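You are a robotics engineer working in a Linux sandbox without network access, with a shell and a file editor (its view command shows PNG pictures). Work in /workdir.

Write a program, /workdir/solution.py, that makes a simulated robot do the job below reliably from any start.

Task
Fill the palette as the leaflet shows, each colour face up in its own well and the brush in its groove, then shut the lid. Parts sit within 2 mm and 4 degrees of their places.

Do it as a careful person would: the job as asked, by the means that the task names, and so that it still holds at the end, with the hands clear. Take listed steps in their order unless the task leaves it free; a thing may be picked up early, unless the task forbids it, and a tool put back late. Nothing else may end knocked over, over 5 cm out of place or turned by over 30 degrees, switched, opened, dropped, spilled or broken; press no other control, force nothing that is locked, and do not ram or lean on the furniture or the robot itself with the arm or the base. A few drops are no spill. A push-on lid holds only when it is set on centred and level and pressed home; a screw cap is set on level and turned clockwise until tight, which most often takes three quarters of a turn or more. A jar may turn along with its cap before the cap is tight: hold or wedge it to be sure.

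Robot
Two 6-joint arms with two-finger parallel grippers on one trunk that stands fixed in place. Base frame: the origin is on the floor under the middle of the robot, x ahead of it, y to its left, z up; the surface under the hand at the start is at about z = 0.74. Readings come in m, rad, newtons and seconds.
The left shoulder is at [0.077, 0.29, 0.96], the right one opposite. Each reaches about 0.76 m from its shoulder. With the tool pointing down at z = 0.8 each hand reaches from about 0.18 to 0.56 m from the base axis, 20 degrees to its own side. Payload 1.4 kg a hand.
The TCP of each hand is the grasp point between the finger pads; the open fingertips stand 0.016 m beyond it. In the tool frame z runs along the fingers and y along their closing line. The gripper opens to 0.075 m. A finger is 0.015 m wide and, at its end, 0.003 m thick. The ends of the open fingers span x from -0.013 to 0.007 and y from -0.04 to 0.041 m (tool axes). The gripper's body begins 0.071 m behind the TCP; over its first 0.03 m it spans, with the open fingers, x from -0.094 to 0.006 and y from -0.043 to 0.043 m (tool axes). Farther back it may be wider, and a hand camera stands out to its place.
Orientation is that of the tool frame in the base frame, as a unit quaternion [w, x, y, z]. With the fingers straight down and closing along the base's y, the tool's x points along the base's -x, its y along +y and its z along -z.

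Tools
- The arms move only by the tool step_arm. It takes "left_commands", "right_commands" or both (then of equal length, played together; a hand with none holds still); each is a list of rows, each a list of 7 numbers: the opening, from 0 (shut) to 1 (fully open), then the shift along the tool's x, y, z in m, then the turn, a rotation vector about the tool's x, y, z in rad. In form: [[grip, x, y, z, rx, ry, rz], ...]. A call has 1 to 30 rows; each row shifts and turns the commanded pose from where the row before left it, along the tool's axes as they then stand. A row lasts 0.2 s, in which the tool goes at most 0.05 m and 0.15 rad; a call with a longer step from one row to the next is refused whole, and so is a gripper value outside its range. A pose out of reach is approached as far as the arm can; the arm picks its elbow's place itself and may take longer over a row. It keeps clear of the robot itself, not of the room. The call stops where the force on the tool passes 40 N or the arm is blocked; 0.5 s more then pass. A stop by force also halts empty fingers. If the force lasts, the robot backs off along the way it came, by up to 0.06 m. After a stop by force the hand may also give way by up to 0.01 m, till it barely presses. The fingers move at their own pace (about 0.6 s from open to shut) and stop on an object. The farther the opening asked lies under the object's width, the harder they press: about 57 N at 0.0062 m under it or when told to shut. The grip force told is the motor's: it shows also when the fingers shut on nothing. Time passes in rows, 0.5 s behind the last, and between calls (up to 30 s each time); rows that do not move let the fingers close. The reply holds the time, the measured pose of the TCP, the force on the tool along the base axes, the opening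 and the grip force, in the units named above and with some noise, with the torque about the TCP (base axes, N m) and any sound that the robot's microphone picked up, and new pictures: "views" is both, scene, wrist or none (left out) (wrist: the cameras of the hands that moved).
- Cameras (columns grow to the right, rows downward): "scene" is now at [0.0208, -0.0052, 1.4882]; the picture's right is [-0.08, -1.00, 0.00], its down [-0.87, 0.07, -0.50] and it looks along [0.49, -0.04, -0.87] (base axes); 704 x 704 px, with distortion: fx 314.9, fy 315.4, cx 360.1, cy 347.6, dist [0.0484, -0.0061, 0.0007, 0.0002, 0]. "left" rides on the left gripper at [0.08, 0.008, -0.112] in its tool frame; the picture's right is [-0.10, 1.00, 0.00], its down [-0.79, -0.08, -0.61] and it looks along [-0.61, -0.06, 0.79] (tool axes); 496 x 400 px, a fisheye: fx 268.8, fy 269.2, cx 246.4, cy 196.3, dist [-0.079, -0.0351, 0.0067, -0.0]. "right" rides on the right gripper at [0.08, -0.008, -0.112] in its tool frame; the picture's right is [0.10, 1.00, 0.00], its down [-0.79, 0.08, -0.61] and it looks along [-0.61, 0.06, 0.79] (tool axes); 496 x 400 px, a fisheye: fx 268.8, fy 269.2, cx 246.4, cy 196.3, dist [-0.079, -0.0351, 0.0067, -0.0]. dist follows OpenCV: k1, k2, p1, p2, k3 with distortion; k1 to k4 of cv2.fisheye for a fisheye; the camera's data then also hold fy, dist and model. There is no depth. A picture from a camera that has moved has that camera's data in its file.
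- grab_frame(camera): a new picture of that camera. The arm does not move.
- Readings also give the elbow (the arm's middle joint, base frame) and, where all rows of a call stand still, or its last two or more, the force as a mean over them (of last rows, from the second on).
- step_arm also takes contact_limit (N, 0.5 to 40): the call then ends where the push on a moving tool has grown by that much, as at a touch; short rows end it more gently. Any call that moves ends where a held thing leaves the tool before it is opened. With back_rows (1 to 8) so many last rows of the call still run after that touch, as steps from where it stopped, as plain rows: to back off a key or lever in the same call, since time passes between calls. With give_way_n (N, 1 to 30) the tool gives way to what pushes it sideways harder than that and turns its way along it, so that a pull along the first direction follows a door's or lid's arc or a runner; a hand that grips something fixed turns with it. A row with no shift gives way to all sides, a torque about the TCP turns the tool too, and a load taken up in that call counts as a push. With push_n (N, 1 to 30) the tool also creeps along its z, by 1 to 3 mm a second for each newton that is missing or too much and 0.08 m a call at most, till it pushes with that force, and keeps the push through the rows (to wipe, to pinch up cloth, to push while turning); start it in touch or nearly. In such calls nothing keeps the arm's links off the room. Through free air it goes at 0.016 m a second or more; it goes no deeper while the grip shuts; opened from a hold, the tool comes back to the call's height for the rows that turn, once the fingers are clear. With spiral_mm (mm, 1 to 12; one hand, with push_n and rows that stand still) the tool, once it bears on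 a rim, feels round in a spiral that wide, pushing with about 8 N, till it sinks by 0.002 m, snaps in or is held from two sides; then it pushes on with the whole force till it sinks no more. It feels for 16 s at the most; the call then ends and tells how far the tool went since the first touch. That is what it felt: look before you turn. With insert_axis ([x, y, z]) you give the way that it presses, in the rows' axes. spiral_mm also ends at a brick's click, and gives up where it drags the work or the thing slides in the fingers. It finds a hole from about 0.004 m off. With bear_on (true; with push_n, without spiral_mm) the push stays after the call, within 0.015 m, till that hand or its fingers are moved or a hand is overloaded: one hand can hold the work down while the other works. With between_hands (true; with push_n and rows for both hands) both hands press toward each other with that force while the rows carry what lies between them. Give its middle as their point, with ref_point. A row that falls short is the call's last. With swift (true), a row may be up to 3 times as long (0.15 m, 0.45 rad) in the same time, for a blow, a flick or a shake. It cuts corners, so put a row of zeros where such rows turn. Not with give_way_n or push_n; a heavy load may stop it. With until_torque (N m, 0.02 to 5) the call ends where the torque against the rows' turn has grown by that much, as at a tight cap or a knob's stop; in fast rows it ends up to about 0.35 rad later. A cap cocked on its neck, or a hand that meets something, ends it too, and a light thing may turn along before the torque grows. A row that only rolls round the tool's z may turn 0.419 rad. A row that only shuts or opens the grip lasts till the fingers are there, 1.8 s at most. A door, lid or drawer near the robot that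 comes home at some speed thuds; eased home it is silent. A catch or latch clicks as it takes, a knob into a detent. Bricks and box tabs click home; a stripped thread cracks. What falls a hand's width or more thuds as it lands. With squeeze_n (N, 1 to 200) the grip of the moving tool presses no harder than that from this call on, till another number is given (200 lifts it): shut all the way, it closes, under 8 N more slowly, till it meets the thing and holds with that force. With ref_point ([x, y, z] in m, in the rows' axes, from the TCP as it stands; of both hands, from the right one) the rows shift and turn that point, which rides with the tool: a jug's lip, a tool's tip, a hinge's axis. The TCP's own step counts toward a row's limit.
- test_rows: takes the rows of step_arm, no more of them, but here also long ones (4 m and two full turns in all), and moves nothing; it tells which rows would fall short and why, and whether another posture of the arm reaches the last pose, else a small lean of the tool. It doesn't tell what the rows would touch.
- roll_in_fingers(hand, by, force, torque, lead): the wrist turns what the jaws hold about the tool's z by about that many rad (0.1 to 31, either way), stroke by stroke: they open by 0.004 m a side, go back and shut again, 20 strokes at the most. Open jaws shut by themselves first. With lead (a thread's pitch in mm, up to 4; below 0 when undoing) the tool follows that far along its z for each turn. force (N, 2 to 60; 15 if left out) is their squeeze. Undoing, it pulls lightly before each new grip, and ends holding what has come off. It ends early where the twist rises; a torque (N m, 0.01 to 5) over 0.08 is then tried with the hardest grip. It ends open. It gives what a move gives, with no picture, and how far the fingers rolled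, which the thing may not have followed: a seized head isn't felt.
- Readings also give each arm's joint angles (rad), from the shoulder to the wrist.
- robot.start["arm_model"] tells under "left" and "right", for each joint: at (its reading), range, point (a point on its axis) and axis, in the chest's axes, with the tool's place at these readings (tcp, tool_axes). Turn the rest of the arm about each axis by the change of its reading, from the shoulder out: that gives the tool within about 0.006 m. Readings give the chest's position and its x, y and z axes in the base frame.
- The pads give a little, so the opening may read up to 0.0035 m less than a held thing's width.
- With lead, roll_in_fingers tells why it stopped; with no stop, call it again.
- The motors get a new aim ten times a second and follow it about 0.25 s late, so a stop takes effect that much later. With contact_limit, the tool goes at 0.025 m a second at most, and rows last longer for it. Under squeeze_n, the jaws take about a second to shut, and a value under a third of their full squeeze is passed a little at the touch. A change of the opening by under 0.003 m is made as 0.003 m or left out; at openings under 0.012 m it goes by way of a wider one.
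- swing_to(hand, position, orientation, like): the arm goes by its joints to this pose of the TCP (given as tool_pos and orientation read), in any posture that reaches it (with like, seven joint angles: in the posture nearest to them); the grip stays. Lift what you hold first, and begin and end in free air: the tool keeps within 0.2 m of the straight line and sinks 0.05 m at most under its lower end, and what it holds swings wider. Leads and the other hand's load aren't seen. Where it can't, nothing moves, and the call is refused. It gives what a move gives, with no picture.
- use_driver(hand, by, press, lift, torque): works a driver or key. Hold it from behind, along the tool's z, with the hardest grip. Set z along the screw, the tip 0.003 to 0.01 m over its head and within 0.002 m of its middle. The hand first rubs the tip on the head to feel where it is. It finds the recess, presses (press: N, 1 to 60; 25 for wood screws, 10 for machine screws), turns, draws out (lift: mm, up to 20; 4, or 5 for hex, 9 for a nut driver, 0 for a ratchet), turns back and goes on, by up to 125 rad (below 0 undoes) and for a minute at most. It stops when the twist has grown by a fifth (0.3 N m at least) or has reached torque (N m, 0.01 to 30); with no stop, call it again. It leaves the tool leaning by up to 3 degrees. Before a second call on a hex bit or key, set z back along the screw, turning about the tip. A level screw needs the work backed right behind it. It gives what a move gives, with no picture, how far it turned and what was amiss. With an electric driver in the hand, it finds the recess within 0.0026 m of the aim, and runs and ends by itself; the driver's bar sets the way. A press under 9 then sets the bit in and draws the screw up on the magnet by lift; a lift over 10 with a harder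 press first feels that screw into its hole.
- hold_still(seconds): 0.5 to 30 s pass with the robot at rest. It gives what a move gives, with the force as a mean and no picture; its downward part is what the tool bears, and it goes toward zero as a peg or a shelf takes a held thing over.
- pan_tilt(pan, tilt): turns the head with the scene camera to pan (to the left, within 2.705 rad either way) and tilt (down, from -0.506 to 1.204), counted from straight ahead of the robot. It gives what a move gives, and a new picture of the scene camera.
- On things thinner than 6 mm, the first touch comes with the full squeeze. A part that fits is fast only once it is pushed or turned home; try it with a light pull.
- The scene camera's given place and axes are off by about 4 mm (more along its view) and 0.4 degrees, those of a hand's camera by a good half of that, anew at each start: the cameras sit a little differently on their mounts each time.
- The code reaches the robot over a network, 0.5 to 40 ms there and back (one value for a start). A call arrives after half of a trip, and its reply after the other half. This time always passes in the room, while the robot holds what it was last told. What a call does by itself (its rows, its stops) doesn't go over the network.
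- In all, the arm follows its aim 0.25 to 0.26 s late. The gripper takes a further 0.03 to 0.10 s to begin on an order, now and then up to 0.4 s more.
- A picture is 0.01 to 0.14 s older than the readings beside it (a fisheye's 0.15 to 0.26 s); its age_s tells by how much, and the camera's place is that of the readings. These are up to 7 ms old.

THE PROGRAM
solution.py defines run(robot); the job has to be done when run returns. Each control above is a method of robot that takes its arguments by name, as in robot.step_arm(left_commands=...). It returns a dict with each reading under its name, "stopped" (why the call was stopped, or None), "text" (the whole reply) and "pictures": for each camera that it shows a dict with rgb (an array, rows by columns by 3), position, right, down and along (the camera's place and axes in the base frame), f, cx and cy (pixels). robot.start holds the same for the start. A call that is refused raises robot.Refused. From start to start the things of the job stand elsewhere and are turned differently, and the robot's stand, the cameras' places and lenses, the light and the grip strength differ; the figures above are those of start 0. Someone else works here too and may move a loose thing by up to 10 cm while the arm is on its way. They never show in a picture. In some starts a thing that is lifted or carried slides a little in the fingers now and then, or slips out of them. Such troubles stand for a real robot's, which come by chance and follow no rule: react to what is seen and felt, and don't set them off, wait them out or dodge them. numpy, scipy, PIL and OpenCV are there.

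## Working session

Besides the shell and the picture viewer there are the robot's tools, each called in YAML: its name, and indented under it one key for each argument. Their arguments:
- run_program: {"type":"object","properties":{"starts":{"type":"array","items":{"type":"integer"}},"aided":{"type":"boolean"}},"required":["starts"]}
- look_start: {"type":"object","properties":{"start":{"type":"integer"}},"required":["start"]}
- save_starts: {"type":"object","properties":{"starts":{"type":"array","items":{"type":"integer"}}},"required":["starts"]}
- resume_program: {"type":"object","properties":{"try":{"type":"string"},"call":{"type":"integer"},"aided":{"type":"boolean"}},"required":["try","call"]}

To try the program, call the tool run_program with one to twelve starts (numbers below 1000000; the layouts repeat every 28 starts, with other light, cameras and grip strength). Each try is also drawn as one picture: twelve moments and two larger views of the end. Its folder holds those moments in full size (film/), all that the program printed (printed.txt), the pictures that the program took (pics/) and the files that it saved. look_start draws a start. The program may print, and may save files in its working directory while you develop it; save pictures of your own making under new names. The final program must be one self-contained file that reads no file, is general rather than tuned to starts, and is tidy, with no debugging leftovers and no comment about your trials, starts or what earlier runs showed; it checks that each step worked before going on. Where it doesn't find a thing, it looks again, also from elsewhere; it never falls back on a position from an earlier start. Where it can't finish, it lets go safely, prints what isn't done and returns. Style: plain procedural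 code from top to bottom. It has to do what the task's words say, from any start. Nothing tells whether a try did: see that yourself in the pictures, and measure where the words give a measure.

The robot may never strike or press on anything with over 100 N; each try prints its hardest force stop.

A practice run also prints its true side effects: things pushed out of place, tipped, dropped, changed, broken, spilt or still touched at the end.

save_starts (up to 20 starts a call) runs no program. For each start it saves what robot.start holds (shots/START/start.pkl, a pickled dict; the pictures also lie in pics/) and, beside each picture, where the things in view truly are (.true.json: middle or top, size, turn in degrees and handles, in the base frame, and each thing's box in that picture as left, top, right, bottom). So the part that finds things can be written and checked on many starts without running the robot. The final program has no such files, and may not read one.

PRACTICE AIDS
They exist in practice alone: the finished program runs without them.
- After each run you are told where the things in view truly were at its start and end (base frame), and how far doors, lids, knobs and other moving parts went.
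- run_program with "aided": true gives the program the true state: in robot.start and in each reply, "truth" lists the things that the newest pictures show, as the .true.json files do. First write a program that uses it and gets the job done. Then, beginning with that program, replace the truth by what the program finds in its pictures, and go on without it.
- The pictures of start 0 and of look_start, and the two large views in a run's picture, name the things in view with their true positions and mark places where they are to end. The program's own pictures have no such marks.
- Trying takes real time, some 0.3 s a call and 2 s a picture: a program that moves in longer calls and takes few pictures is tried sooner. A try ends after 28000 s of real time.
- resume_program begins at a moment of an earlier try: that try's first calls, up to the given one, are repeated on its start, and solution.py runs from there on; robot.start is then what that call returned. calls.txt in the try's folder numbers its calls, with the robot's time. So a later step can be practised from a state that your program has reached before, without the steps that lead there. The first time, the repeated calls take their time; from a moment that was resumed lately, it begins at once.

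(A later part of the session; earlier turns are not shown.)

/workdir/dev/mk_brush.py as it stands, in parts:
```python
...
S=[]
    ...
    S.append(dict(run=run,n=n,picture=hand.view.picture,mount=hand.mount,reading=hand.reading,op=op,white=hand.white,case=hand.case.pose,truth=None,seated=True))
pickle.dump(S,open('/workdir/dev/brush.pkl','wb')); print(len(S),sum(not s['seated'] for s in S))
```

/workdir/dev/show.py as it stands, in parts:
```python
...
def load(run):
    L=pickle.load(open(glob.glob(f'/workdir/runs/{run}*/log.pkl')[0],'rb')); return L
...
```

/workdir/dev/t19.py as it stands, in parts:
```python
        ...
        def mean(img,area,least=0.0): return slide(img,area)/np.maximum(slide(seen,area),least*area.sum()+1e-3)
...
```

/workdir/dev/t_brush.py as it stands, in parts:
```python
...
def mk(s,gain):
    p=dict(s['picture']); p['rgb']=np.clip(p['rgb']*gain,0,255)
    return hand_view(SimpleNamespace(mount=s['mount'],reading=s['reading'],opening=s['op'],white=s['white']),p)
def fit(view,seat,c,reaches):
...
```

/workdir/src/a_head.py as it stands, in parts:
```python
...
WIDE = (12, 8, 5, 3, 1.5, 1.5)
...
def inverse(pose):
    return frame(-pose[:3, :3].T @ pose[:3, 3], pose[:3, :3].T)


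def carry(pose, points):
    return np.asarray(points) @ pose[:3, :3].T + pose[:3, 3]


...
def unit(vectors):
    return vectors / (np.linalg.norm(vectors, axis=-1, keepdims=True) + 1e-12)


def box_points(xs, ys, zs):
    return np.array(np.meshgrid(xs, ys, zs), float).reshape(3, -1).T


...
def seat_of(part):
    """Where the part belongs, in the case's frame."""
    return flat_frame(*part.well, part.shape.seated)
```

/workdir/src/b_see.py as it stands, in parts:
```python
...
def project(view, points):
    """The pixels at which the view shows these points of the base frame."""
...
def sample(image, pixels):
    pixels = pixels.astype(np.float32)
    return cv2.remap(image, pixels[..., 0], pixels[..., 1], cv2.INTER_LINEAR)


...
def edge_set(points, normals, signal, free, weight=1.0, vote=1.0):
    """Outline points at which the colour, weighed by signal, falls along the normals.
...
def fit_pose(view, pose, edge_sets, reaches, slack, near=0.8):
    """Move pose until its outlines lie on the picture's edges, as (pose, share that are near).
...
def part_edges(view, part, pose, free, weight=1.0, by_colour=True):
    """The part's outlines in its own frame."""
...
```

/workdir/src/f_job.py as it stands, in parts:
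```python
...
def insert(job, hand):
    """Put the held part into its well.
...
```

View /workdir/view/b.png

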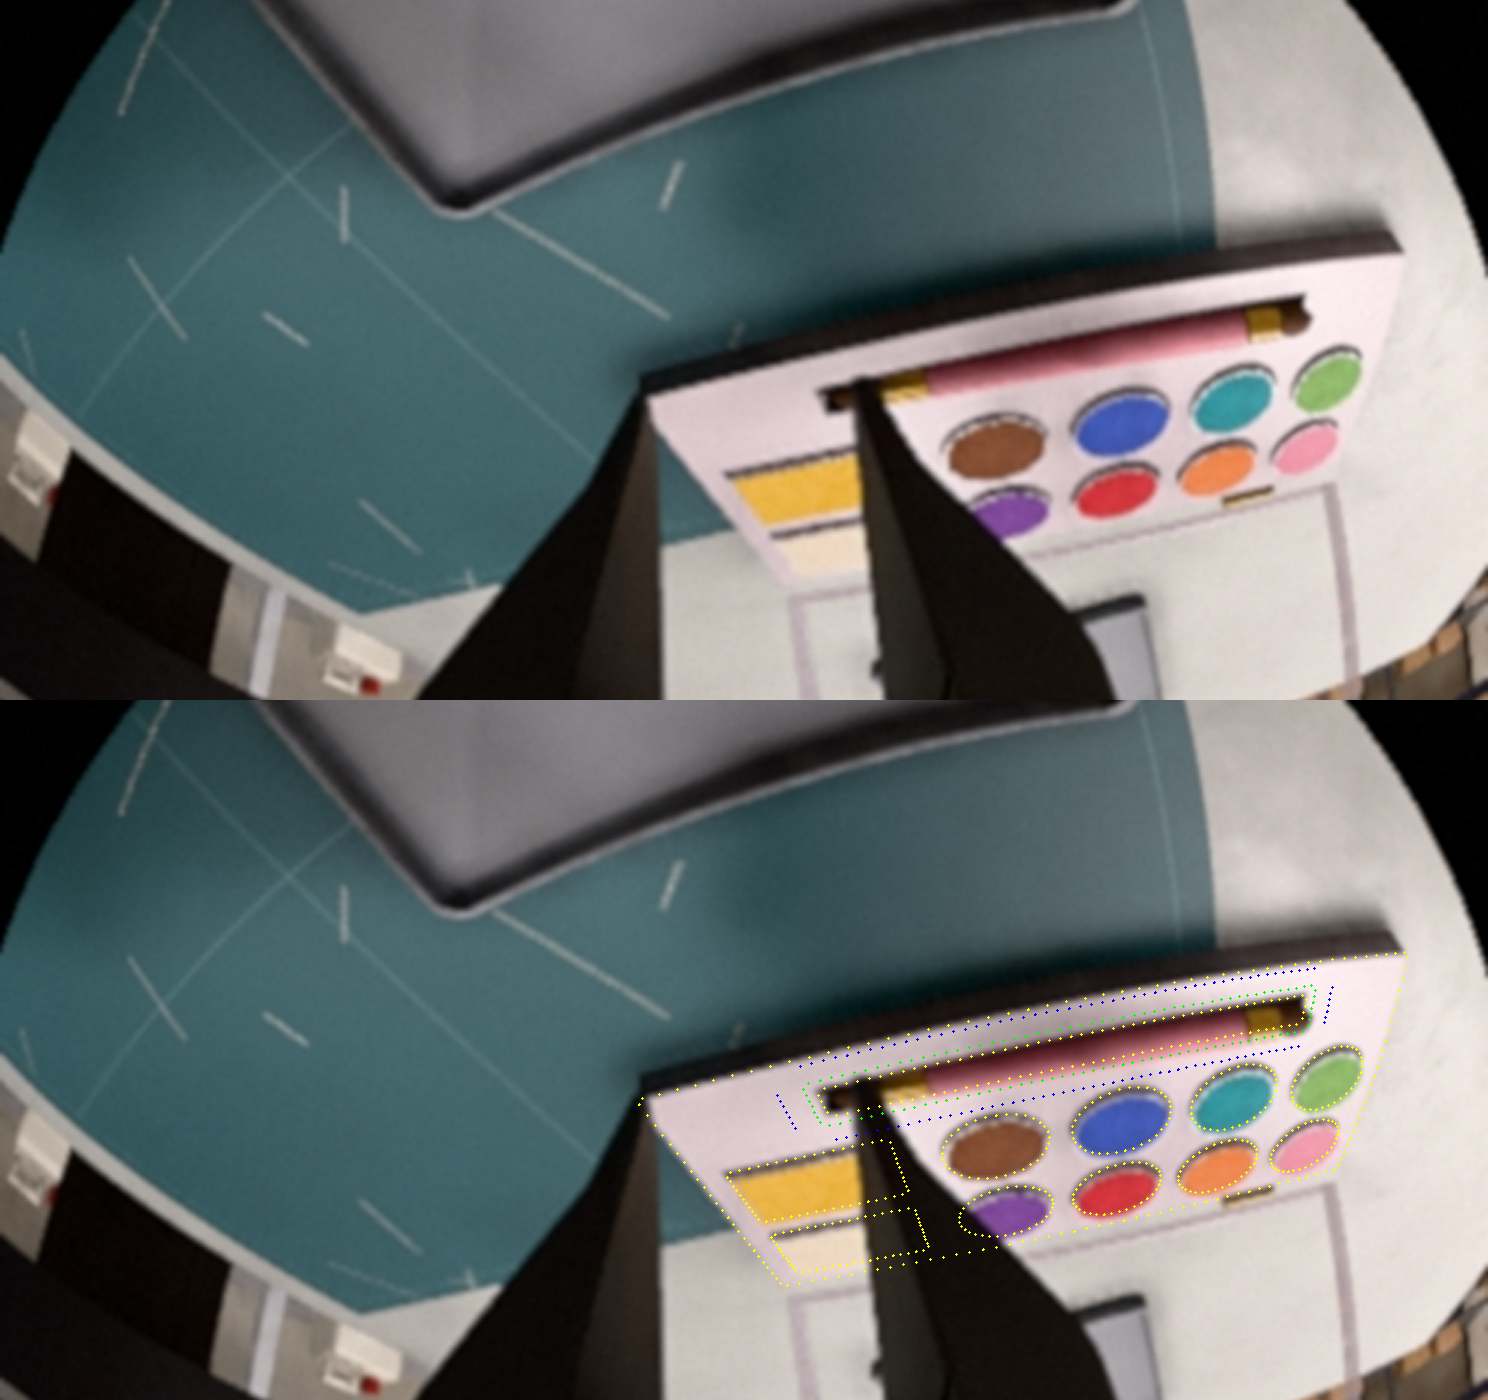

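View /workdir/view/a.png

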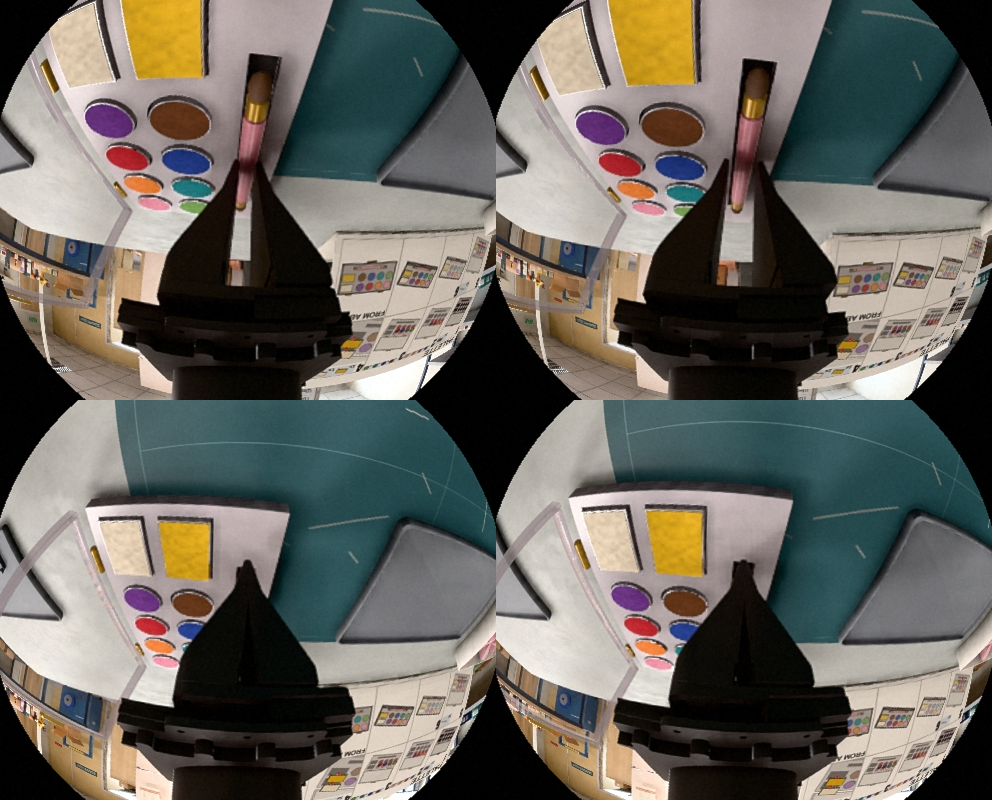

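```bash
cd /workdir/runs; python - <<'E'
import glob,re
for f in sorted(glob.glob('0[2-4]*/dev.txt')):
    if int(f[:3])<23: continue
    t=open(f).read(); i=t.find('== brush')
    if i<0: continue
    lean=None
    for l in t[i:].split('\n'):
        if '== brush' in l: lean=re.search(r'lean (\d+)',l).group(1)
        if ' shut ' in l: r0=l.split('range')[-1]
        if ' laid ' in l:
            m=re.search(r'\] \[(.*?)\] \[(.*?)\|.*range (\S+)',l); print('\n'+f[:-8].ljust(14),'lean',lean.ljust(2),'way',m.group(1).split()[0].ljust(4),'laid',m.group(2).ljust(18),'range',r0,m.group(3),end=' ')
        if 'released' in l and 'TRUTH' in l: print('rel',re.search(r'TRUTH (\[.*?\])',l).group(1),end=' ')
        if 'pushed' in l and 'TRUTH' in l: print('pu',re.search(r'TRUTH (\[.*?\])',l).group(1),end=' ')
        if 'seated? brush' in l: print('fit',re.search(r'(\[.*?\])',l).group(1).replace(' 0.00 | 0.0 0.0','').replace(' -0.00 | 0.0 0.0',''),end=' ')
E
```

```text
023_start11    lean 10 way 1.   laid -4.48 0.29 3.46    range  0.4 -4.5 rel [-0. -1.  0.] pu [1. 1. 0.] fit [2.15 -0.29 -0.5] 
023_start13    lean 30 way -1.  laid 4.48 -0.21 0.35    range  -0.7 -2.2 rel [ 5. -1.  2.] pu [ 1. -1.  0.] fit [0.98 -0.63 -0.00 | -0.0 -0.0 0.9] 
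023_start16    lean 10 way 1.   laid -2.41 0.98 4.47    range  -2.2 -4.5 rel [3. 0. 2.] pu [3. 0. 2.] fit [3.09 3.24 0.00 | -0.0 -0.0 3.5] pu [-1. -0.  0.] fit [-1.58 0.67 -0.00 | 0.0 -0.0 -0.3] 
023_start22    lean 5  way 1.   laid -4.09 -0.11 1.31   range  -1.1 -0.7 rel [-4. -1.  2.] pu [2. 0. 0.] fit [1.87 -0.00 0.4] 
024_start114   lean 5  way 1.   laid -4.59 -0.19 1.70   range  -1.4 -0.2 rel [-5. -0.  2.] pu [ 1. -1.  0.] fit [1.46 -0.96 -0.00 | 0.0 -0.0 1.2] 
024_start115   lean 15 way 1.   laid -4.21 0.65 0.10    range  -0.4 -0.8 rel [-4. -1.  2.] pu [ 1. -2.  0.] fit [1.27 -1.03 -0.5] 
024_start116   lean 0  way -1.  laid 4.02 -0.33 0.71    range  -3.3 -2.9 rel [ 2. -2.  2.] pu [-1. -1.  0.] fit [-0.85 -1.84 -0.00 | -0.0 0.0 0.4] 
024_start120   lean 10 way 1.   laid -3.55 0.09 1.36    range  -0.2 4.2 rel [-2. -0.  2.] pu [ 1. -1.  0.] fit [1.61 -0.87 -0.00 | 0.0 -0.0 0.8] 
024_start121   lean 10 way -1.  laid 3.79 0.27 0.56     range  -1.0 0.0 rel [ 5. -1.  2.] pu [-1. -1.  0.] fit [-1.54 -1.33 -0.00 | 0.0 -0.0 0.7] 
024_start122   lean 5  way 1.   laid -3.84 -0.15 1.78   range  0.5 2.3 rel [-2. -1.  2.] pu [ 2. -1.  1.] fit [2.08 -0.48 0.9] 
024_start124   lean 15 way 1.   laid -3.86 0.41 0.93    range  -1.0 0.8 rel [-5. -1.  2.] pu [-0. -2.  1.] fit [0.60 -1.61 -0.00 | 0.0 -0.0 -0.1] 
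024_start127   lean 25 way -1.  laid 5.46 -0.72 -0.33   range  -0.4 1.7 rel [ 5. -1.  2.] pu [-1. -1.  0.] fit [-2.55 -1.13 -0.00 | -0.0 0.0 1.0] 
024_start129   lean 20 way -1.  laid 4.30 -0.25 1.39    range  -1.5 3.0 rel [ 1. -1.  0.] pu [-1. -1.  0.] fit [-1.13 -0.92 -0.00 | 0.0 -0.0 0.4] 
024_start133   lean 15 way 1.   laid -3.38 0.58 0.85    range  -0.1 2.6 rel [-3. -0.  2.] pu [ 1. -1.  1.] fit [1.01 -0.67 0.3] 
024_start136   lean 10 way 1.   laid -3.81 0.39 1.33    range  -1.5 1.9 rel [-2. -0.  2.] pu [ 0. -1.  1.] fit [-0.08 -0.43 -0.00 | 0.0 -0.0 0.6] 
024_start138   lean 5  way -1.  laid 4.07 0.56 0.95     range  -1.4 -0.2 rel [ 2. -1.  2.] pu [-1. -1.  0.] fit [-0.57 -1.61 -0.00 | -0.0 -0.0 -0.7] 
025_start140   lean 0  way 1.   laid -4.96 -0.17 1.77   range  -0.2 2.0 rel [-3. -1.  2.] pu [ 1. -2.  0.] fit [0.54 -1.19 -0.00 | 0.0 -0.0 1.0] 
025_start141   lean 0  way -1.  laid 3.45 -0.29 0.28    range  -0.7 1.1 rel [-1. -1.  0.] pu [-1. -0.  1.] fit [0.22 -0.96 0.00 | -0.0 -0.0 -1.3] 
025_start144   lean 0  way -1.  laid 3.57 0.39 2.67     range  -1.2 0.6 rel [ 3. -1.  2.] pu [-0. -0.  1.] fit [0.51 -0.21 -0.4] 
025_start145   lean 20 way -1.  laid 4.25 -0.19 0.77    range  -0.7 -5.9 rel [ 6. -0.  2.] pu [-1.  0.  0.] fit [-0.36 0.05 -0.00 | -0.0 -0.0 0.0] 
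025_start146   lean 10 way -1.  laid 3.92 -0.65 0.92    range  -1.6 0.5 rel [ 1. -0.  0.] pu [ 1. -0.  1.] fit [0.54 -0.81 -0.3] 
025_start147   lean 0  way -1.  laid 3.86 0.01 1.77     range  -0.5 0.4 rel [ 1. -1.  2.] pu [ 0. -1.  1.] fit [1.58 -0.51 -0.00 | 0.0 -0.0 -0.6] 
025_start154   lean 5  way -1.  laid 3.45 -0.54 1.76    range  -0.4 -0.8 rel [1. 1. 0.] pu [-1.  1.  0.] fit [-1.38 0.11 -0.00 | 0.0 -0.0 0.3] 
025_start158   lean 25 way -1.  laid 4.26 0.03 1.56     range  -1.0 1.2 rel [4. 0. 2.] pu [-1. -1.  0.] fit [-2.69 -0.43 -0.00 | -0.0 0.0 -0.0] 
025_start159   lean 20 way -1.  laid 3.31 0.02 1.78     range  -0.9 -4.1 rel [ 1. -2.  0.] pu [-1. -2.  0.] fit [-0.84 -2.15 0.1] 
025_start165   lean 5  way -1.  laid 3.96 0.24 0.47     range  -0.8 2.5 rel [ 2. -1.  2.] pu [-2.  0.  0.] fit [-1.49 0.09 -0.00 | 0.0 -0.0 -0.1] 
025_start167   lean 0  way 1.   laid -3.16 0.18 1.81    range  0.5 -1.4 rel [-2. -1.  2.] pu [-0. -0.  1.] fit [-0.13 -0.08 0.4] 
027_start144   lean 0  way -1.  laid 4.36 -0.69 1.36    range  -1.0 -0.7 rel [ 3. -2.  2.] pu [-2. -1.  0.] fit [-0.60 -1.02 -0.00 | -0.0 -0.0 -0.8] 
027_start145   lean 20 way -1.  laid 4.68 -0.13 0.86    range  -1.8 -1.4 rel [ 2. -0.  2.] pu [-1. -1.  0.] fit [-0.44 -0.97 0.00 | 0.0 -0.0 -0.1] 
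027_start158   lean 25 way -1.  laid 4.56 0.11 1.71     range  0.9 -0.4 rel [ 3. -1.  2.] pu [-1. -1.  0.] fit [-1.63 -1.64 -0.00 | 0.0 -0.0 -0.5] 
027_start159   lean 20 way -1.  laid 4.49 0.21 0.91     range  -2.1 -3.6 rel [ 4. -0.  2.] pu [ 1. -0.  1.] fit [-0.12 -0.34 -0.00 | -0.0 -0.0 -0.4] 
027_start163   lean 5  way -1.  laid 3.55 0.26 0.97     range  0.2 0.3 rel [ 4. -0.  2.] pu [-1. -1.  0.] fit [-1.25 -0.93 -0.9] 
027_start170   lean 5  way 1.   laid -4.42 0.20 1.66    range  -1.3 1.6 rel [-4. -1.  2.] pu [-2. -0.  1.] fit [-0.93 -0.26 -0.00 | -0.0 -0.0 0.5] 
027_start171   lean 20 way 1.   laid -3.57 -0.34 1.88   range  1.8 -0.6 rel [-1. -1.  0.] pu [ 1. -2.  0.] fit [1.22 -1.31 -0.5] 
027_start180   lean 0  way 1.   laid -4.08 0.76 1.97    range  0.5 1.9 rel [-1. -2.  0.] pu [ 2. -2.  0.] fit [1.69 -0.95 -0.00 | 0.0 -0.0 -0.0] 
027_start183   lean 25 way -1.  laid 4.44 -0.45 1.75    range  0.0 1.3 rel [-1. -1.  0.] pu [-2. -0.  0.] fit [-1.63 -0.65 -0.00 | 0.0 -0.0 1.2] 
027_start185   lean 25 way -1.  laid 4.34 0.45 0.74     range  -1.2 0.6 rel [ 1. -1.  2.] pu [-2. -1.  0.] fit [-1.91 -0.82 -0.00 | -0.0 0.0 0.9] 
027_start188   lean 5  way -1.  laid 2.98 0.22 2.29     range  -0.6 1.8 rel [ 2. -1.  0.] pu [-0. -2.  0.] fit [-2.53 -2.01 -0.00 | -0.0 0.0 -0.2] 
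028_start116   lean 0  way -1.  laid 3.85 0.34 2.15     range  1.0 1.4 rel [ 2. -1.  0.] pu [-1.  1.  0.] fit [-1.15 -0.21 -0.00 | 0.0 -0.0 -0.4] 
028_start133   lean 15 way 1.   laid -4.28 0.88 1.27    range  -0.7 0.9 rel [-4. -1.  2.] pu [-2. -1.  1.] fit [-0.66 -0.86 -0.5] 
028_start158   lean 25 way -1.  laid 3.93 -0.25 0.84    range  -0.1 0.2 rel [ 3. -2.  2.] pu [-1. -1.  0.] fit [-2.01 -1.05 -0.00 | 0.0 -0.0 -0.2] 
028_start171   lean 20 way 1.   laid -4.31 -0.83 1.85   range  -1.6 -1.2 rel [-4. -2.  2.] pu [ 1. -2.  0.] fit [1.74 -1.31 -0.6] 
028_start178   lean 10 way 1.   laid -4.14 0.20 0.92    range  0.1 2.5 rel [-2.  0.  2.] pu [ 2. -1.  0.] fit [1.96 -0.99 0.9] 
028_start180   lean 0  way 1.   laid -4.36 -0.30 1.42   range  -1.0 1.8 rel [-4. -2.  2.] pu [ 1. -1.  0.] fit [1.79 -0.72 -0.00 | 0.0 -0.0 -0.1] 
028_start190   lean 5  way 1.   laid -4.43 -0.65 0.59   range  -0.7 3.2 rel [-3. -2.  2.] pu [ 1. -1.  0.] fit [1.71 -0.70 -0.00 | 0.0 -0.0 0.4] 
028_start193   lean 5  way -1.  laid 3.31 -0.26 1.34    range  -1.0 0.3 rel [ 5. -1.  2.] pu [-1. -0.  0.] fit [-1.86 -0.29 -0.00 | 0.0 -0.0 0.2] 
030_start204   lean 0  way 1.   laid -4.26 0.81 0.78    range  -0.8 1.4 rel [-4. -0.  2.] pu [ 1. -0.  1.] fit [2.17 -0.10 -0.00 | 0.0 -0.0 0.3] 
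030_start206   lean 10 way 1.   laid -3.77 -0.43 1.74   range  -0.1 1.0 rel [-3. -2.  2.] pu [ 1. -1.  1.] fit [1.28 -0.84 -0.00 | -0.0 -0.0 1.0] 
030_start209   lean 30 way -1.  laid 3.67 0.88 0.86     range  -2.1 4.9 rel [ 1. -1.  0.] pu [ 1. -1.  1.] fit [1.06 -1.12 -0.00 | -0.0 -0.0 1.0] 
033_start212   lean 10 way 1.   laid -5.15 -0.84 -0.01  range  0.3 2.2 fit [1.40 -0.72 -0.00 | 0.0 -0.0 -0.3] 
033_start213   lean 25 way -1.  laid 4.79 0.44 1.05     range  -1.9 1.1 fit [-0.97 -0.90 -0.00 | 0.0 -0.0 1.1] 
033_start214   lean 25 way -1.  laid 3.49 0.13 1.61     range  -0.7 -0.8 fit [-1.60 -0.48 -0.00 | 0.0 -0.0 0.2] 
033_start215   lean 20 way -1.  laid 4.78 -0.56 1.04    range  0.4 0.1 fit [0.03 -0.56 -0.00 | 0.0 -0.0 -0.3] 
033_start216   lean 5  way -1.  laid 3.87 -0.73 1.06    range  -0.4 0.6 fit [-1.64 -1.22 -0.00 | 0.0 -0.0 0.3] fit [-0.70 -1.21 0.4] 
033_start217   lean 15 way 1.   laid -3.78 -0.59 0.84   range  0.2 2.5 fit [-1.18 -1.62 -0.2] 
033_start218   lean 5  way 1.   laid -3.31 -0.06 1.79   range  0.2 1.9 fit [1.69 -0.28 -0.00 | 0.0 -0.0 0.5] 
033_start219   lean 0  way -1.  laid 3.79 -0.13 1.19    range  -1.1 0.5 fit [-1.51 -0.78 -1.1] 
033_start220   lean 10 way 1.   laid -4.09 -0.83 0.73   range  -1.0 -0.1 fit [-1.48 -0.68 -0.00 | 0.0 -0.0 1.2] 
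033_start221   lean 5  way 1.   laid -4.65 -0.34 1.28   range  -0.3 -0.4 fit [-1.82 -1.31 -0.00 | 0.0 -0.0 -0.9] 
033_start222   lean 5  way -1.  laid 3.54 0.00 1.52     range  -0.6 -1.2 fit [-0.90 -0.84 -0.00 | -0.0 -0.0 -0.7] 
033_start223   lean 0  way 1.   laid -4.57 0.54 0.93    range  0.4 1.8 fit [0.30 -1.18 -0.00 | -0.0 0.0 1.1] 
035_start224   lean 0  way 1.   laid -4.41 0.55 0.74    range  -0.0 1.9 fit [-1.16 -0.14 -0.00 | 0.0 -0.0 0.4] 
035_start225   lean 0  way -1.  laid 3.16 -0.33 1.75    range  -0.7 0.5 fit [0.92 -0.18 -0.9] 
035_start226   lean 5  way 1.   laid -4.22 -0.61 1.23   range  -0.2 2.4 fit [1.70 -0.88 -0.00 | 0.0 -0.0 1.0] 
035_start227   lean 15 way 1.   laid -4.12 0.02 2.07    range  0.4 -0.5 fit [2.29 -1.37 -0.5] 
035_start228   lean 0  way -1.  laid 3.58 0.15 1.87     range  -0.6 -1.0 fit [0.97 -1.05 -1.1] 
035_start229   lean 5  way -1.  laid 2.09 0.45 0.97     range  0.3 1.5 fit [-0.68 -0.02 0.0] 
035_start230   lean 10 way -1.  laid 4.68 -0.69 0.45    range  0.0 -0.0 fit [1.06 -0.71 -1.2] 
035_start231   lean 0  way -1.  laid 4.61 -0.50 1.36    range  -0.1 0.1 fit [2.05 -1.63 -0.9] 
035_start232   lean 10 way 1.   laid -4.24 0.05 1.97    range  -0.7 2.9 fit [1.32 -0.03 -0.00 | 0.0 -0.0 0.3] 
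035_start233   lean 25 way -1.  laid 4.63 -0.60 1.30    range  1.0 -0.7 fit [-1.18 -1.71 -0.00 | 0.0 -0.0 0.3] 
035_start234   lean 10 way 1.   laid -3.75 -0.02 0.78   range  0.5 2.2 fit [-0.56 -0.45 -0.00 | -0.0 0.0 0.6] 
035_start235   lean 10 way 1.   laid -3.68 0.12 0.25    range  -0.2 1.3 fit [1.46 -0.33 -0.00 | 0.0 -0.0 -0.2] 
041_start237   lean 30 way -1.  laid 3.84 -0.50 1.74    range  -0.6 4.8 rel [-2. -1.  2.] pu [-2. -1.  2.] 
041_start243   lean 20 way -1.  laid 3.62 -0.14 1.54    range  0.1 -0.9 rel [ 1. -0.  2.] pu [-2. -1.  1.] 
041_start29    lean 0  way -1.  laid 3.75 0.03 1.80     range  -0.2 1.3 rel [ 2. -0.  2.] pu [-1. -2.  0.] 
041_start30    lean 5  way 1.   laid -3.94 0.23 1.78    range  -0.1 2.8 rel [-3. -1.  2.] pu [1. 0. 0.] 
041_start32    lean 0  way -1.  laid 3.84 -0.81 0.13    range  -0.6 1.3 rel [ 2. -1.  0.] pu [ 2. -1.  1.] 
041_start35    lean 0  way -1.  laid 4.75 -0.29 1.39    range  -0.7 -0.3 rel [ 2. -1.  2.] pu [ 0. -0.  1.] 
041_start53    lean 5  way 1.   laid -4.46 0.52 1.80    range  -0.9 -1.5 rel [-3. -0.  2.] pu [2. 1. 0.] 
041_start54    lean 5  way -1.  laid 4.41 -0.01 2.27    range  0.5 -1.1 rel [ 2. -1.  2.] pu [-1.  0.  0.] 
```

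```bash
cd /workdir/dev; cat mk_brush.py; cat > t_brush9.py <<'E'
from t_brush import *
if not any(s.get('run','').startswith('041') for s in S):
    for run in sorted(glob.glob('/workdir/runs/041_*')):
        run=run.split('/')[-1]; L=pickle.load(open(f'/workdir/runs/{run}/log.pkl','rb'))
        n=int([l for l in open(f'/workdir/runs/{run}/dev.txt') if 'lies in' in l][0].split()[0][1:])
        e=[e for e in L if e['kind']=='view' and e['n']==n][0]; p=dict(e['picture']); p['rgb']=cv2.imdecode(p['rgb'],1)
        S.insert(0,dict(run=run,picture=p,mount=e['mount'],reading=e['reading'],op=e['op'],white=e['white'],case=[c for c in L if c['kind']=='case' and c['n']==n][-1]['pose'],seated=run!='041_start237'))
    pickle.dump(S,open('/workdir/dev/brush.pkl','wb'))
# rectified strips
def strip(s,gain=1):
    v=mk(s,gain); seat=s['case']@seat_of(part)
    xs=np.arange(-.085,.085,.00025); ys=np.arange(.02,-.012,-.00025)
    px=project(v,carry(seat,box_points(xs,ys,[0]))).reshape(len(ys),len(xs),2)
    im=sample(v.picture['rgb'].astype(np.float32),px)[...,::-1].clip(0,255).astype(np.uint8).copy()
    for y in (.006,.008,.010): 
        r=int((.02-y)/.00025); im[r,::12]=(0,255,0)
    cv2.putText(im,str(s.get('run'))+(' S' if s['seated'] else ' U'),(3,14),0,.45,(255,0,0),1)
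    return im
U=[s for s in S if not s['seated']]; T=[s for s in S if s['seated']]
ims=[strip(s) for s in U]+[strip(s) for s in T[::14]+T[-1:]]
ims=ims[:len(ims)//2*2]
cv2.imwrite('/workdir/view/a.png',np.hstack([np.vstack(ims[:len(ims)//2]),np.vstack(ims[len(ims)//2:])]))
for s in U+T[-3:]:
    sh,d=fit(mk(s,1),s['case']@seat_of(part),0,WIDE); print(s.get('run'),s['seated'],round(sh,2),d.round(1).ravel())
E
python t_brush9.py
```

```text
from replay import *
import os,re
os.chdir('/tmp')
S=[]
for f in sorted(glob.glob('/workdir/runs/0[23]*/dev.txt')):
    run=f.split('/')[-2]; ls=[l for l in open(f) if 'seated? brush' in l and 'eye' in l]
    if not ls or not os.path.exists(f[:-7]+'log.pkl'): continue
    L=load(run)
    for l in ls:
        n=int(l.split()[0][1:]); e=[e for e in L if e['kind']=='view' and e['n']==n][0]
        c=[x for x in L if x['kind']=='case' and x['n']==n][-1]['pose']
        m=re.search(r'TRUTH \[(.*?)\]',l); t=np.array(m.group(1).split(),float) if m else None
        p=dict(e['picture']); p['rgb']=cv2.imdecode(p['rgb'],1)
        S.append(dict(run=run,n=n,picture=p,mount=e['mount'],reading=e['reading'],op=e['op'],white=e['white'],case=c,truth=t,seated=t is None or t[2]<1))
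run='036_start243'
hand=offline_hand(run,'left'); P=parts_()
for p in P.values(): p.placed=p.name!='brush'
P['brush'].loose=True
job=SimpleNamespace(parts=list(P.values()),hands=[hand],case=None,case_score=0)
job.scene=head_view(rawpic(run,903)[0]); note_case(job,find_case_from_head(job))
for n,op in ((900,.035),(904,.035),(980,0),(1009,0),(1047,0),(1050,0),(1124,0),(1127,0),(1249,0),(1252,0)):
    hand.case=job.case; set_view(hand,run,n,op); see_case(job,hand,search=True)
    S.append(dict(run=run,n=n,picture=hand.view.picture,mount=hand.mount,reading=hand.reading,op=op,white=hand.white,case=hand.case.pose,truth=None,seated=True))
pickle.dump(S,open('/workdir/dev/brush.pkl','wb')); print(len(S),sum(not s['seated'] for s in S))
041_start237 False 0.9 [-1.6  3.3 -1.6 -0.4]
021_start40 False 1.0 [ 4.7 -0.6  4.6  3.6]
021_start40 False 1.0 [ 4.5 -0.4  4.4  3.5]
021_start40 False 1.0 [7.9 0.9 7.8 4.8]
021_start40 False 1.0 [7.7 0.9 7.6 4.9]
021_start53 False 0.9 [7.7 1.  7.7 3.9]
021_start53 False 0.94 [7.5 1.  7.4 3.9]
023_start16 False 0.96 [3.2 0.5 3.  6. ]
036_start243 True 0.83 [ 1.6 -8.1  1.6 -7.2]
036_start243 True 0.48 [-0.7 -1.2 -1.1 -9.6]
036_start243 True 0.85 [-0.7 -8.3 -0.7 -8.5]
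```

View /workdir/view/a.png

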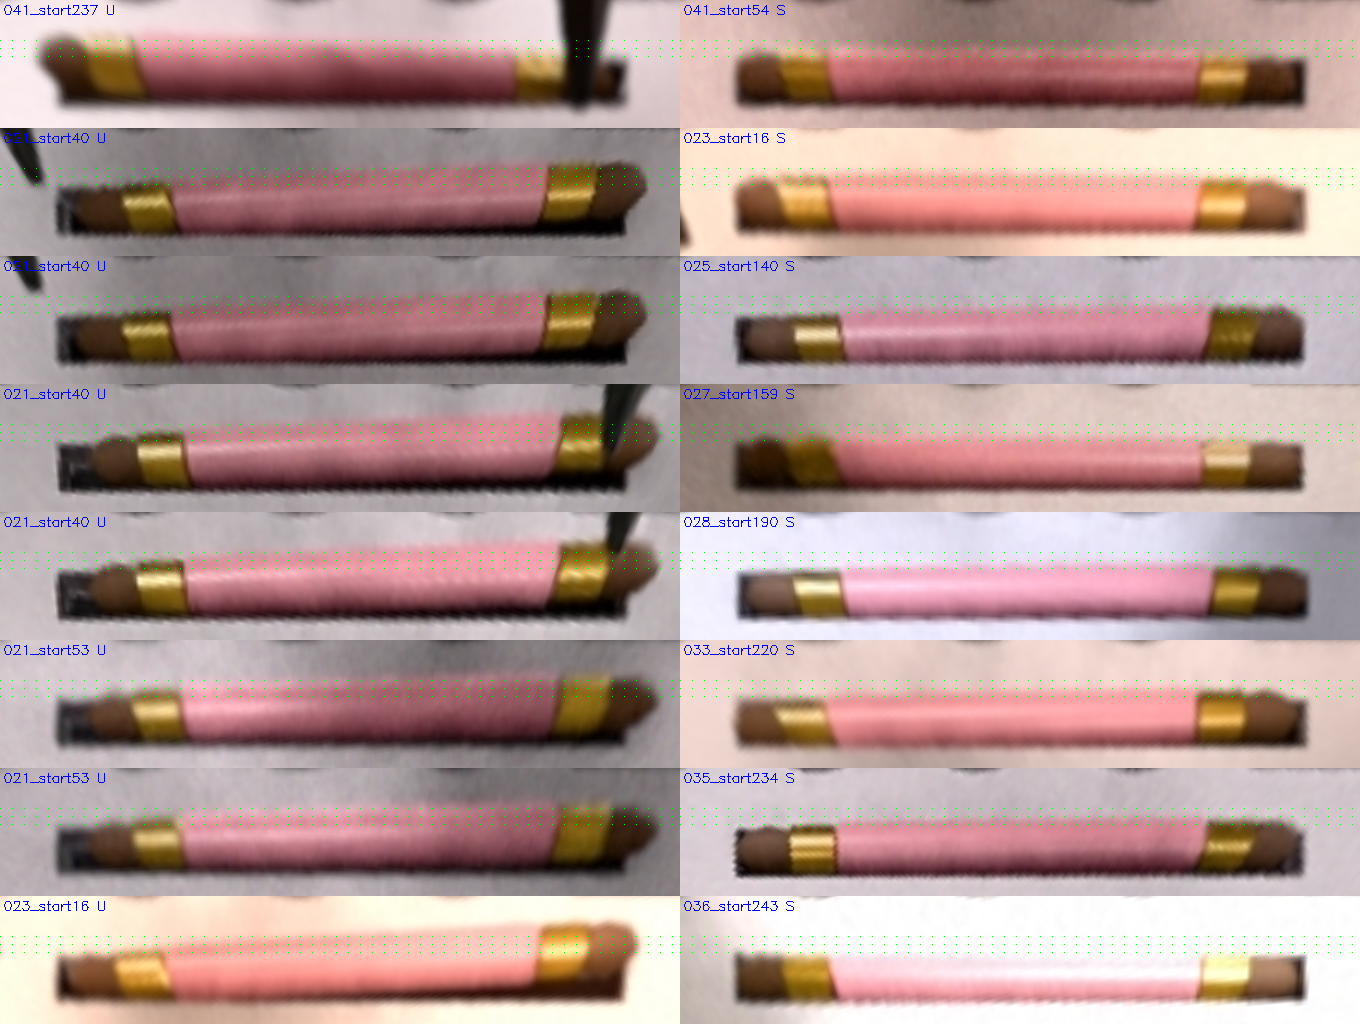

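```bash
cd /workdir/dev; cat > t_brush10.py <<'E'
from t_brush import *
def fit2(view,seat,span,reaches,sig,rad=.005):
    def be(pose):
        _,_,*ends=part_edges(view,part,pose,view.free)
        eye = carry(inverse(pose), view.camera[:3, 3])
        back = np.cross(unit(eye*[0,1,1]),[1,0,0])
        xs=np.arange(*span,.001); xs=np.r_[-xs,xs]
        return [edge_set(np.outer(xs,[1,0,0])+rad*back,np.tile(back,(len(xs),1)),sig,view.free),*ends]
    seen,share=fit_pose(view,seat,be,reaches,(0.02,0.02,1e-5,1e-4,1e-4,0.3))
    off=inverse(seat)@seen; h=np.outer([-1,1],[.06,0,0]); d=(carry(off,h)-h)[:,:2]*1000
    return share,d[0,0],d[:,1].max(),d[:,1].min()
se=np.array([s['seated'] for s in S])
for gain in (1,1.4):
  V=[mk(s,gain) for s in S]
  for span,reaches,sig in (((.047,.056),WIDE,(0,0,-1)),((.047,.066),WIDE,(0,0,-1)),((.047,.066),WIDE[1:],(0,0,-1)),((.047,.066),WIDE,(.3,0,-1))):
    R=np.array([fit2(v,s['case']@seat_of(part),span,reaches,sig) for v,s in zip(V,S)])
    print(gain,span,len(reaches),sig)
    for k,n in enumerate(('share','x','ymax','ymin')): print('   ',n,np.percentile(R[se,k],[0,3,10,50,90,97,100]).round(2),'uns',R[~se,k].round(1))
E
python t_brush10.py
```

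```text
1 (0.047, 0.056) 6 (0, 0, -1)
    share [0.68 0.68 0.75 0.82 0.86 0.9  1.  ] uns [1.  0.9 0.8 1.  1.  0.9 0.9 0.9]
    x [-2.95 -2.16 -1.61  0.21  2.17  2.54  2.98] uns [-1.8  5.1  4.8  7.9  7.6  7.3  7.   3.3]
    ymax [-5.92 -4.46 -2.48 -1.01 -0.36 -0.09  0.21] uns [-0.9 -1.1 -1.1  4.8  4.7  2.   1.1  5.9]
    ymin [-15.38  -9.55  -8.49  -3.82  -1.4   -0.92  -0.87] uns [-2.3 -5.5 -5.6 -0.5 -0.5 -0.2 -0.4 -1.5]
1 (0.047, 0.066) 6 (0, 0, -1)
    share [0.66 0.68 0.74 0.86 0.92 0.94 1.  ] uns [0.8 1.  1.  1.  1.  0.8 0.8 1. ]
    x [-2.92 -2.13 -1.73  0.36  2.18  2.42  2.57] uns [-1.8  4.7  4.6  7.9  7.6  7.3  7.   3.3]
    ymax [-3.11 -2.66 -2.36 -1.18 -0.57 -0.24  2.71] uns [-0.8  3.5  3.4  4.8  4.7  2.5  1.2  5.7]
    ymin [-5.65 -3.88 -3.18 -2.39 -1.25 -1.04 -0.95] uns [-2.4 -1.9 -2.  -0.7 -0.7 -0.4 -0.5 -1.6]
1 (0.047, 0.066) 5 (0, 0, -1)
    share [0.66 0.68 0.72 0.86 0.92 0.94 1.  ] uns [0.8 1.  1.  0.6 0.6 0.6 0.6 1. ]
    x [-2.35 -1.99 -1.65  0.32  2.15  2.54  2.62] uns [-1.8  4.7  4.6 -3.5 -3.9  0.5 -0.4  3.3]
    ymax [-3.08 -2.66 -2.35 -1.19 -0.58 -0.21  2.74] uns [-0.8  3.5  3.4  4.3  4.1  1.8  1.1  5.7]
    ymin [-5.63 -3.78 -3.17 -2.38 -1.26 -1.05 -0.98] uns [-2.4 -2.  -2.  -2.8 -2.7 -1.5 -1.7 -1.6]
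1 (0.047, 0.066) 6 (0.3, 0, -1)
    share [0.64 0.7  0.75 0.86 0.92 0.94 1.  ] uns [0.8 1.  1.  1.  1.  0.7 0.9 1. ]
    x [-2.92 -2.11 -1.66  0.33  2.17  2.52  2.62] uns [-1.8  4.7  4.6  7.9  7.6  7.3  7.   3.3]
    ymax [-2.97 -2.7  -2.32 -1.12 -0.6   0.04  2.52] uns [-0.8  3.5  3.3  4.8  4.7  2.5  1.4  5.8]
    ymin [-5.62 -3.85 -3.19 -2.41 -1.33 -1.01 -0.9 ] uns [-2.3 -2.  -2.  -0.7 -0.7 -0.4 -0.6 -1.6]
1.4 (0.047, 0.056) 6 (0, 0, -1)
    share [0.68 0.68 0.75 0.82 0.89 0.93 1.  ] uns [1.  0.9 0.8 1.  1.  0.9 0.9 0.9]
    x [-2.94 -2.03 -1.44  0.27  2.14  2.55  3.04] uns [-1.8  5.1  4.7  7.9  7.6  7.1  7.   3.3]
    ymax [-5.9  -5.21 -2.85 -1.11 -0.47 -0.19  0.  ] uns [-0.9 -1.1 -1.1  4.8  4.5  2.1  1.1  5.6]
    ymin [-13.53  -9.74  -8.47  -4.1   -1.48  -1.02  -0.88] uns [-2.7 -5.5 -5.6 -0.5 -0.5 -0.4 -0.4 -1.6]
1.4 (0.047, 0.066) 6 (0, 0, -1)
    share [0.62 0.68 0.72 0.84 0.92 0.95 1.  ] uns [0.8 1.  1.  1.  1.  0.8 0.8 0.9]
    x [-2.92 -2.02 -1.53  0.37  2.18  2.58  2.99] uns [-1.8  4.7  4.6  7.9  7.6  7.1  7.   3.1]
    ymax [-3.37 -2.68 -2.42 -1.24 -0.64 -0.29  3.06] uns [-0.8  3.5  3.4  4.8  4.5  2.5  1.2  5.4]
    ymin [-8.24 -7.99 -3.93 -2.53 -1.51 -1.06 -1.01] uns [-2.7 -2.  -2.  -0.7 -0.7 -0.5 -0.5 -1.8]
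1.4 (0.047, 0.066) 5 (0, 0, -1)
    share [0.66 0.68 0.7  0.85 0.92 0.94 1.  ] uns [0.8 1.  1.  0.5 0.6 0.6 0.6 0.9]
    x [-2.65 -1.99 -1.59  0.24  2.15  2.51  2.73] uns [-1.7  4.7  4.6  0.8  2.8  0.4 -0.5  3.1]
    ymax [-3.35 -2.68 -2.43 -1.25 -0.64 -0.25  3.13] uns [-0.8  3.5  3.4  4.5  4.4  1.8  1.1  5.4]
    ymin [-6.18 -4.14 -3.32 -2.46 -1.52 -1.06 -1.01] uns [-2.7 -1.9 -2.  -1.3 -1.2 -1.5 -1.7 -1.7]
1.4 (0.047, 0.066) 6 (0.3, 0, -1)
    share [0.64 0.68 0.7  0.85 0.92 0.94 1.  ] uns [0.8 1.  1.  1.  1.  0.8 0.9 0.9]
    x [-2.84 -2.39 -1.63  0.35  2.17  2.54  2.64] uns [-1.8  4.7  4.6  8.   7.6  7.1  7.1  3.1]
    ymax [-3.3  -2.68 -2.44 -1.24 -0.61 -0.    2.65] uns [-0.6  3.4  3.4  4.8  4.6  2.5  1.4  5.4]
    ymin [-8.3  -8.02 -3.66 -2.47 -1.52 -1.1  -0.95] uns [-2.7 -2.  -2.  -0.7 -0.7 -0.4 -0.6 -1.8]
```

```bash
cd /workdir/dev; cat > t_brush11.py <<'E'
from t_brush import *
def ends(view,seat,span,thr,mode):
    eye = carry(inverse(seat), view.camera[:3, 3])
    ys=np.arange(.018,0,-.00025); out=[]
    for end in (-1,1):
        xs=end*np.arange(*span,.001)
        px=project(view,carry(seat,box_points(xs,ys,[0]))).reshape(len(ys),len(xs),2)
        rgb=sample(view.rgb,px)[:,(sample(view.free,px)>.99).all(0)]
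        if rgb.shape[1]<3: out.append(np.nan); continue
        blue=rgb[...,2] if mode==0 else rgb[...,2]/(rgb[...,0]+.02)
        prof=np.median(blue/blue[:8].mean(0),1)
        i=np.argmax(prof<thr)
        out.append((ys[i]-.005*np.hypot(*eye[1:])/eye[2])*1000)
    return out
se=np.array([s['seated'] for s in S])
for gain in (1,1.4):
  V=[mk(s,gain) for s in S]
  for a in (((.047,.066),.65,0),((.047,.066),.75,0),((.047,.066),.8,1),((.052,.066),.7,0),((.057,.067),.7,0)):
    R=np.array([ends(v,s['case']@seat_of(part),*a) for v,s in zip(V,S)])
    print(gain,a,'nan',np.isnan(R).sum())
    for n,r in (('max',np.nanmax(R,1)),('min',np.nanmin(R,1)),('diff',abs(R[:,0]-R[:,1]))): print('   ',n,np.nanpercentile(r[se],[0,3,10,50,90,97,100]).round(2),'uns',r[~se].round(1))
E
python t_brush11.py
```

```text
1 ((0.047, 0.066), 0.65, 0) nan 2
    max [-2.74 -2.62 -2.31 -0.99 -0.29 -0.18 -0.09] uns [0.7 3.6 3.1 3.3 4.4 2.2 1.7 5.7]
    min [-6.99 -3.84 -3.33 -2.31 -1.23 -0.88 -0.68] uns [-2.3 -1.9 -2.1 -1.2 -1.1 -1.3 -1.3 -1.8]
    diff [0.   0.   0.25 1.   2.25 3.25 5.75] uns [3.  5.5 5.3 4.5 5.5 3.5 3.  7.5]
1 ((0.047, 0.066), 0.75, 0) nan 2
    max [-2.24 -2.11 -1.87 -0.55  0.04  0.17  0.24] uns [2.  3.8 3.6 3.8 4.9 2.9 2.2 6.2]
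    min [-3.5  -3.18 -2.61 -1.82 -0.84 -0.49 -0.26] uns [-1.5 -1.7 -1.6 -0.7 -0.6 -0.8 -0.8 -1.3]
    diff [0.   0.   0.25 1.   2.   2.75 3.25] uns [3.5 5.5 5.3 4.5 5.5 3.8 3.  7.5]
1 ((0.047, 0.066), 0.8, 1) nan 2
    max [-2.7  -2.38 -1.94 -0.85 -0.19  0.03  0.24] uns [1.7 3.8 3.6 4.3 4.6 3.7 3.7 6.2]
    min [-3.24 -2.93 -2.76 -2.04 -1.04 -0.65 -0.51] uns [-1.3 -2.2 -2.4 -1.2 -1.4 -1.6 -1.5 -1.5]
    diff [0.   0.2  0.25 1.   1.75 2.25 2.25] uns [3.  6.  6.  5.5 6.  5.3 5.3 7.8]
1 ((0.052, 0.066), 0.7, 0) nan 7
    max [-2.49 -2.32 -2.11 -0.92 -0.18 -0.02  0.01] uns [1.5 3.6 3.6 5.1 4.9 2.7 2.5 6. ]
    min [-6.49 -3.2  -2.85 -2.06 -1.   -0.72 -0.3 ] uns [ 1.5 -1.9 -1.9 -1.2 -1.1 -1.3 -1.3 -1.8]
    diff [0.   0.   0.25 1.   2.   2.83 5.5 ] uns [nan 5.5 5.5 6.3 6.  4.  3.8 7.8]
1 ((0.057, 0.067), 0.7, 0) nan 13
    max [-2.49 -2.37 -2.13 -0.98 -0.29 -0.16 -0.06] uns [1.5 3.8 3.6 5.3 5.1 2.7 2.5 6.2]
    min [-3.24 -2.96 -2.63 -2.06 -1.22 -0.56 -0.06] uns [ 1.5 -1.9 -2.1 -2.7 -2.4 -2.1 -2.  -1.8]
    diff [0.   0.   0.25 0.75 1.75 2.25 2.75] uns [nan 5.8 5.8 8.  7.5 4.8 4.5 8. ]
1.4 ((0.047, 0.066), 0.65, 0) nan 2
    max [-4.34 -2.86 -2.36 -1.01 -0.25 10.44 11.08] uns [-0.3  3.6  3.1  3.3  4.1  2.2  1.7  5.2]
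    min [-7.74 -7.32 -4.33 -2.49 -1.26 -0.88 -0.42] uns [-3.  -1.9 -2.1 -1.2 -1.1 -1.6 -1.3 -2.3]
    diff [ 0.    0.    0.25  1.25  5.93 12.86 13.75] uns [2.8 5.5 5.3 4.5 5.3 3.8 3.  7.5]
1.4 ((0.047, 0.066), 0.75, 0) nan 2
    max [-2.99 -2.41 -2.01 -0.77  0.01  0.22 10.48] uns [0.2 3.8 3.6 3.8 4.4 2.9 2.2 5.5]
    min [-7.74 -7.3  -4.65 -2.05 -0.97 -0.56 -0.26] uns [-2.5 -1.7 -1.6 -0.7 -0.9 -1.1 -0.8 -2. ]
    diff [ 0.    0.    0.25  1.25  4.75  6.25 13.5 ] uns [2.8 5.5 5.3 4.5 5.3 4.  3.  7.5]
1.4 ((0.047, 0.066), 0.8, 1) nan 2
    max [-2.74 -2.4  -2.1  -0.83 -0.12  0.1  10.48] uns [0.5 3.8 3.6 3.8 4.4 3.7 3.7 5.7]
    min [-7.74 -7.24 -4.18 -2.09 -0.98 -0.51 -0.26] uns [-2.3 -2.2 -2.4 -1.2 -1.1 -1.3 -1.5 -1.8]
    diff [ 0.    0.    0.25  1.25  4.93  6.05 13.25] uns [2.8 6.  6.  5.  5.5 5.  5.3 7.5]
1.4 ((0.052, 0.066), 0.7, 0) nan 7
    max [-3.24 -2.86 -2.17 -1.04 -0.2  -0.07  0.01] uns [-0.   3.6  3.6  5.1  4.6  2.7  2.5  5.5]
    min [-7.27 -6.88 -3.83 -2.22 -1.23 -0.88 -0.43] uns [-0.  -1.9 -1.9 -1.2 -1.1 -1.6 -1.3 -2.3]
    diff [0.   0.   0.25 1.   3.03 4.83 5.75] uns [nan 5.5 5.5 6.3 5.8 4.3 3.8 7.8]
1.4 ((0.057, 0.067), 0.7, 0) nan 13
    max [-3.02 -2.86 -2.34 -1.12 -0.43 -0.16 -0.06] uns [-0.   3.8  3.6  5.3  4.6  2.7  2.5  5.5]
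    min [-3.99 -3.71 -3.01 -2.18 -1.34 -0.72 -0.06] uns [-0.  -1.9 -2.1 -2.7 -2.4 -2.3 -2.  -2.5]
    diff [0.   0.   0.08 0.75 2.   2.5  3.75] uns [nan 5.8 5.8 8.  7.  5.  4.5 8. ]
```

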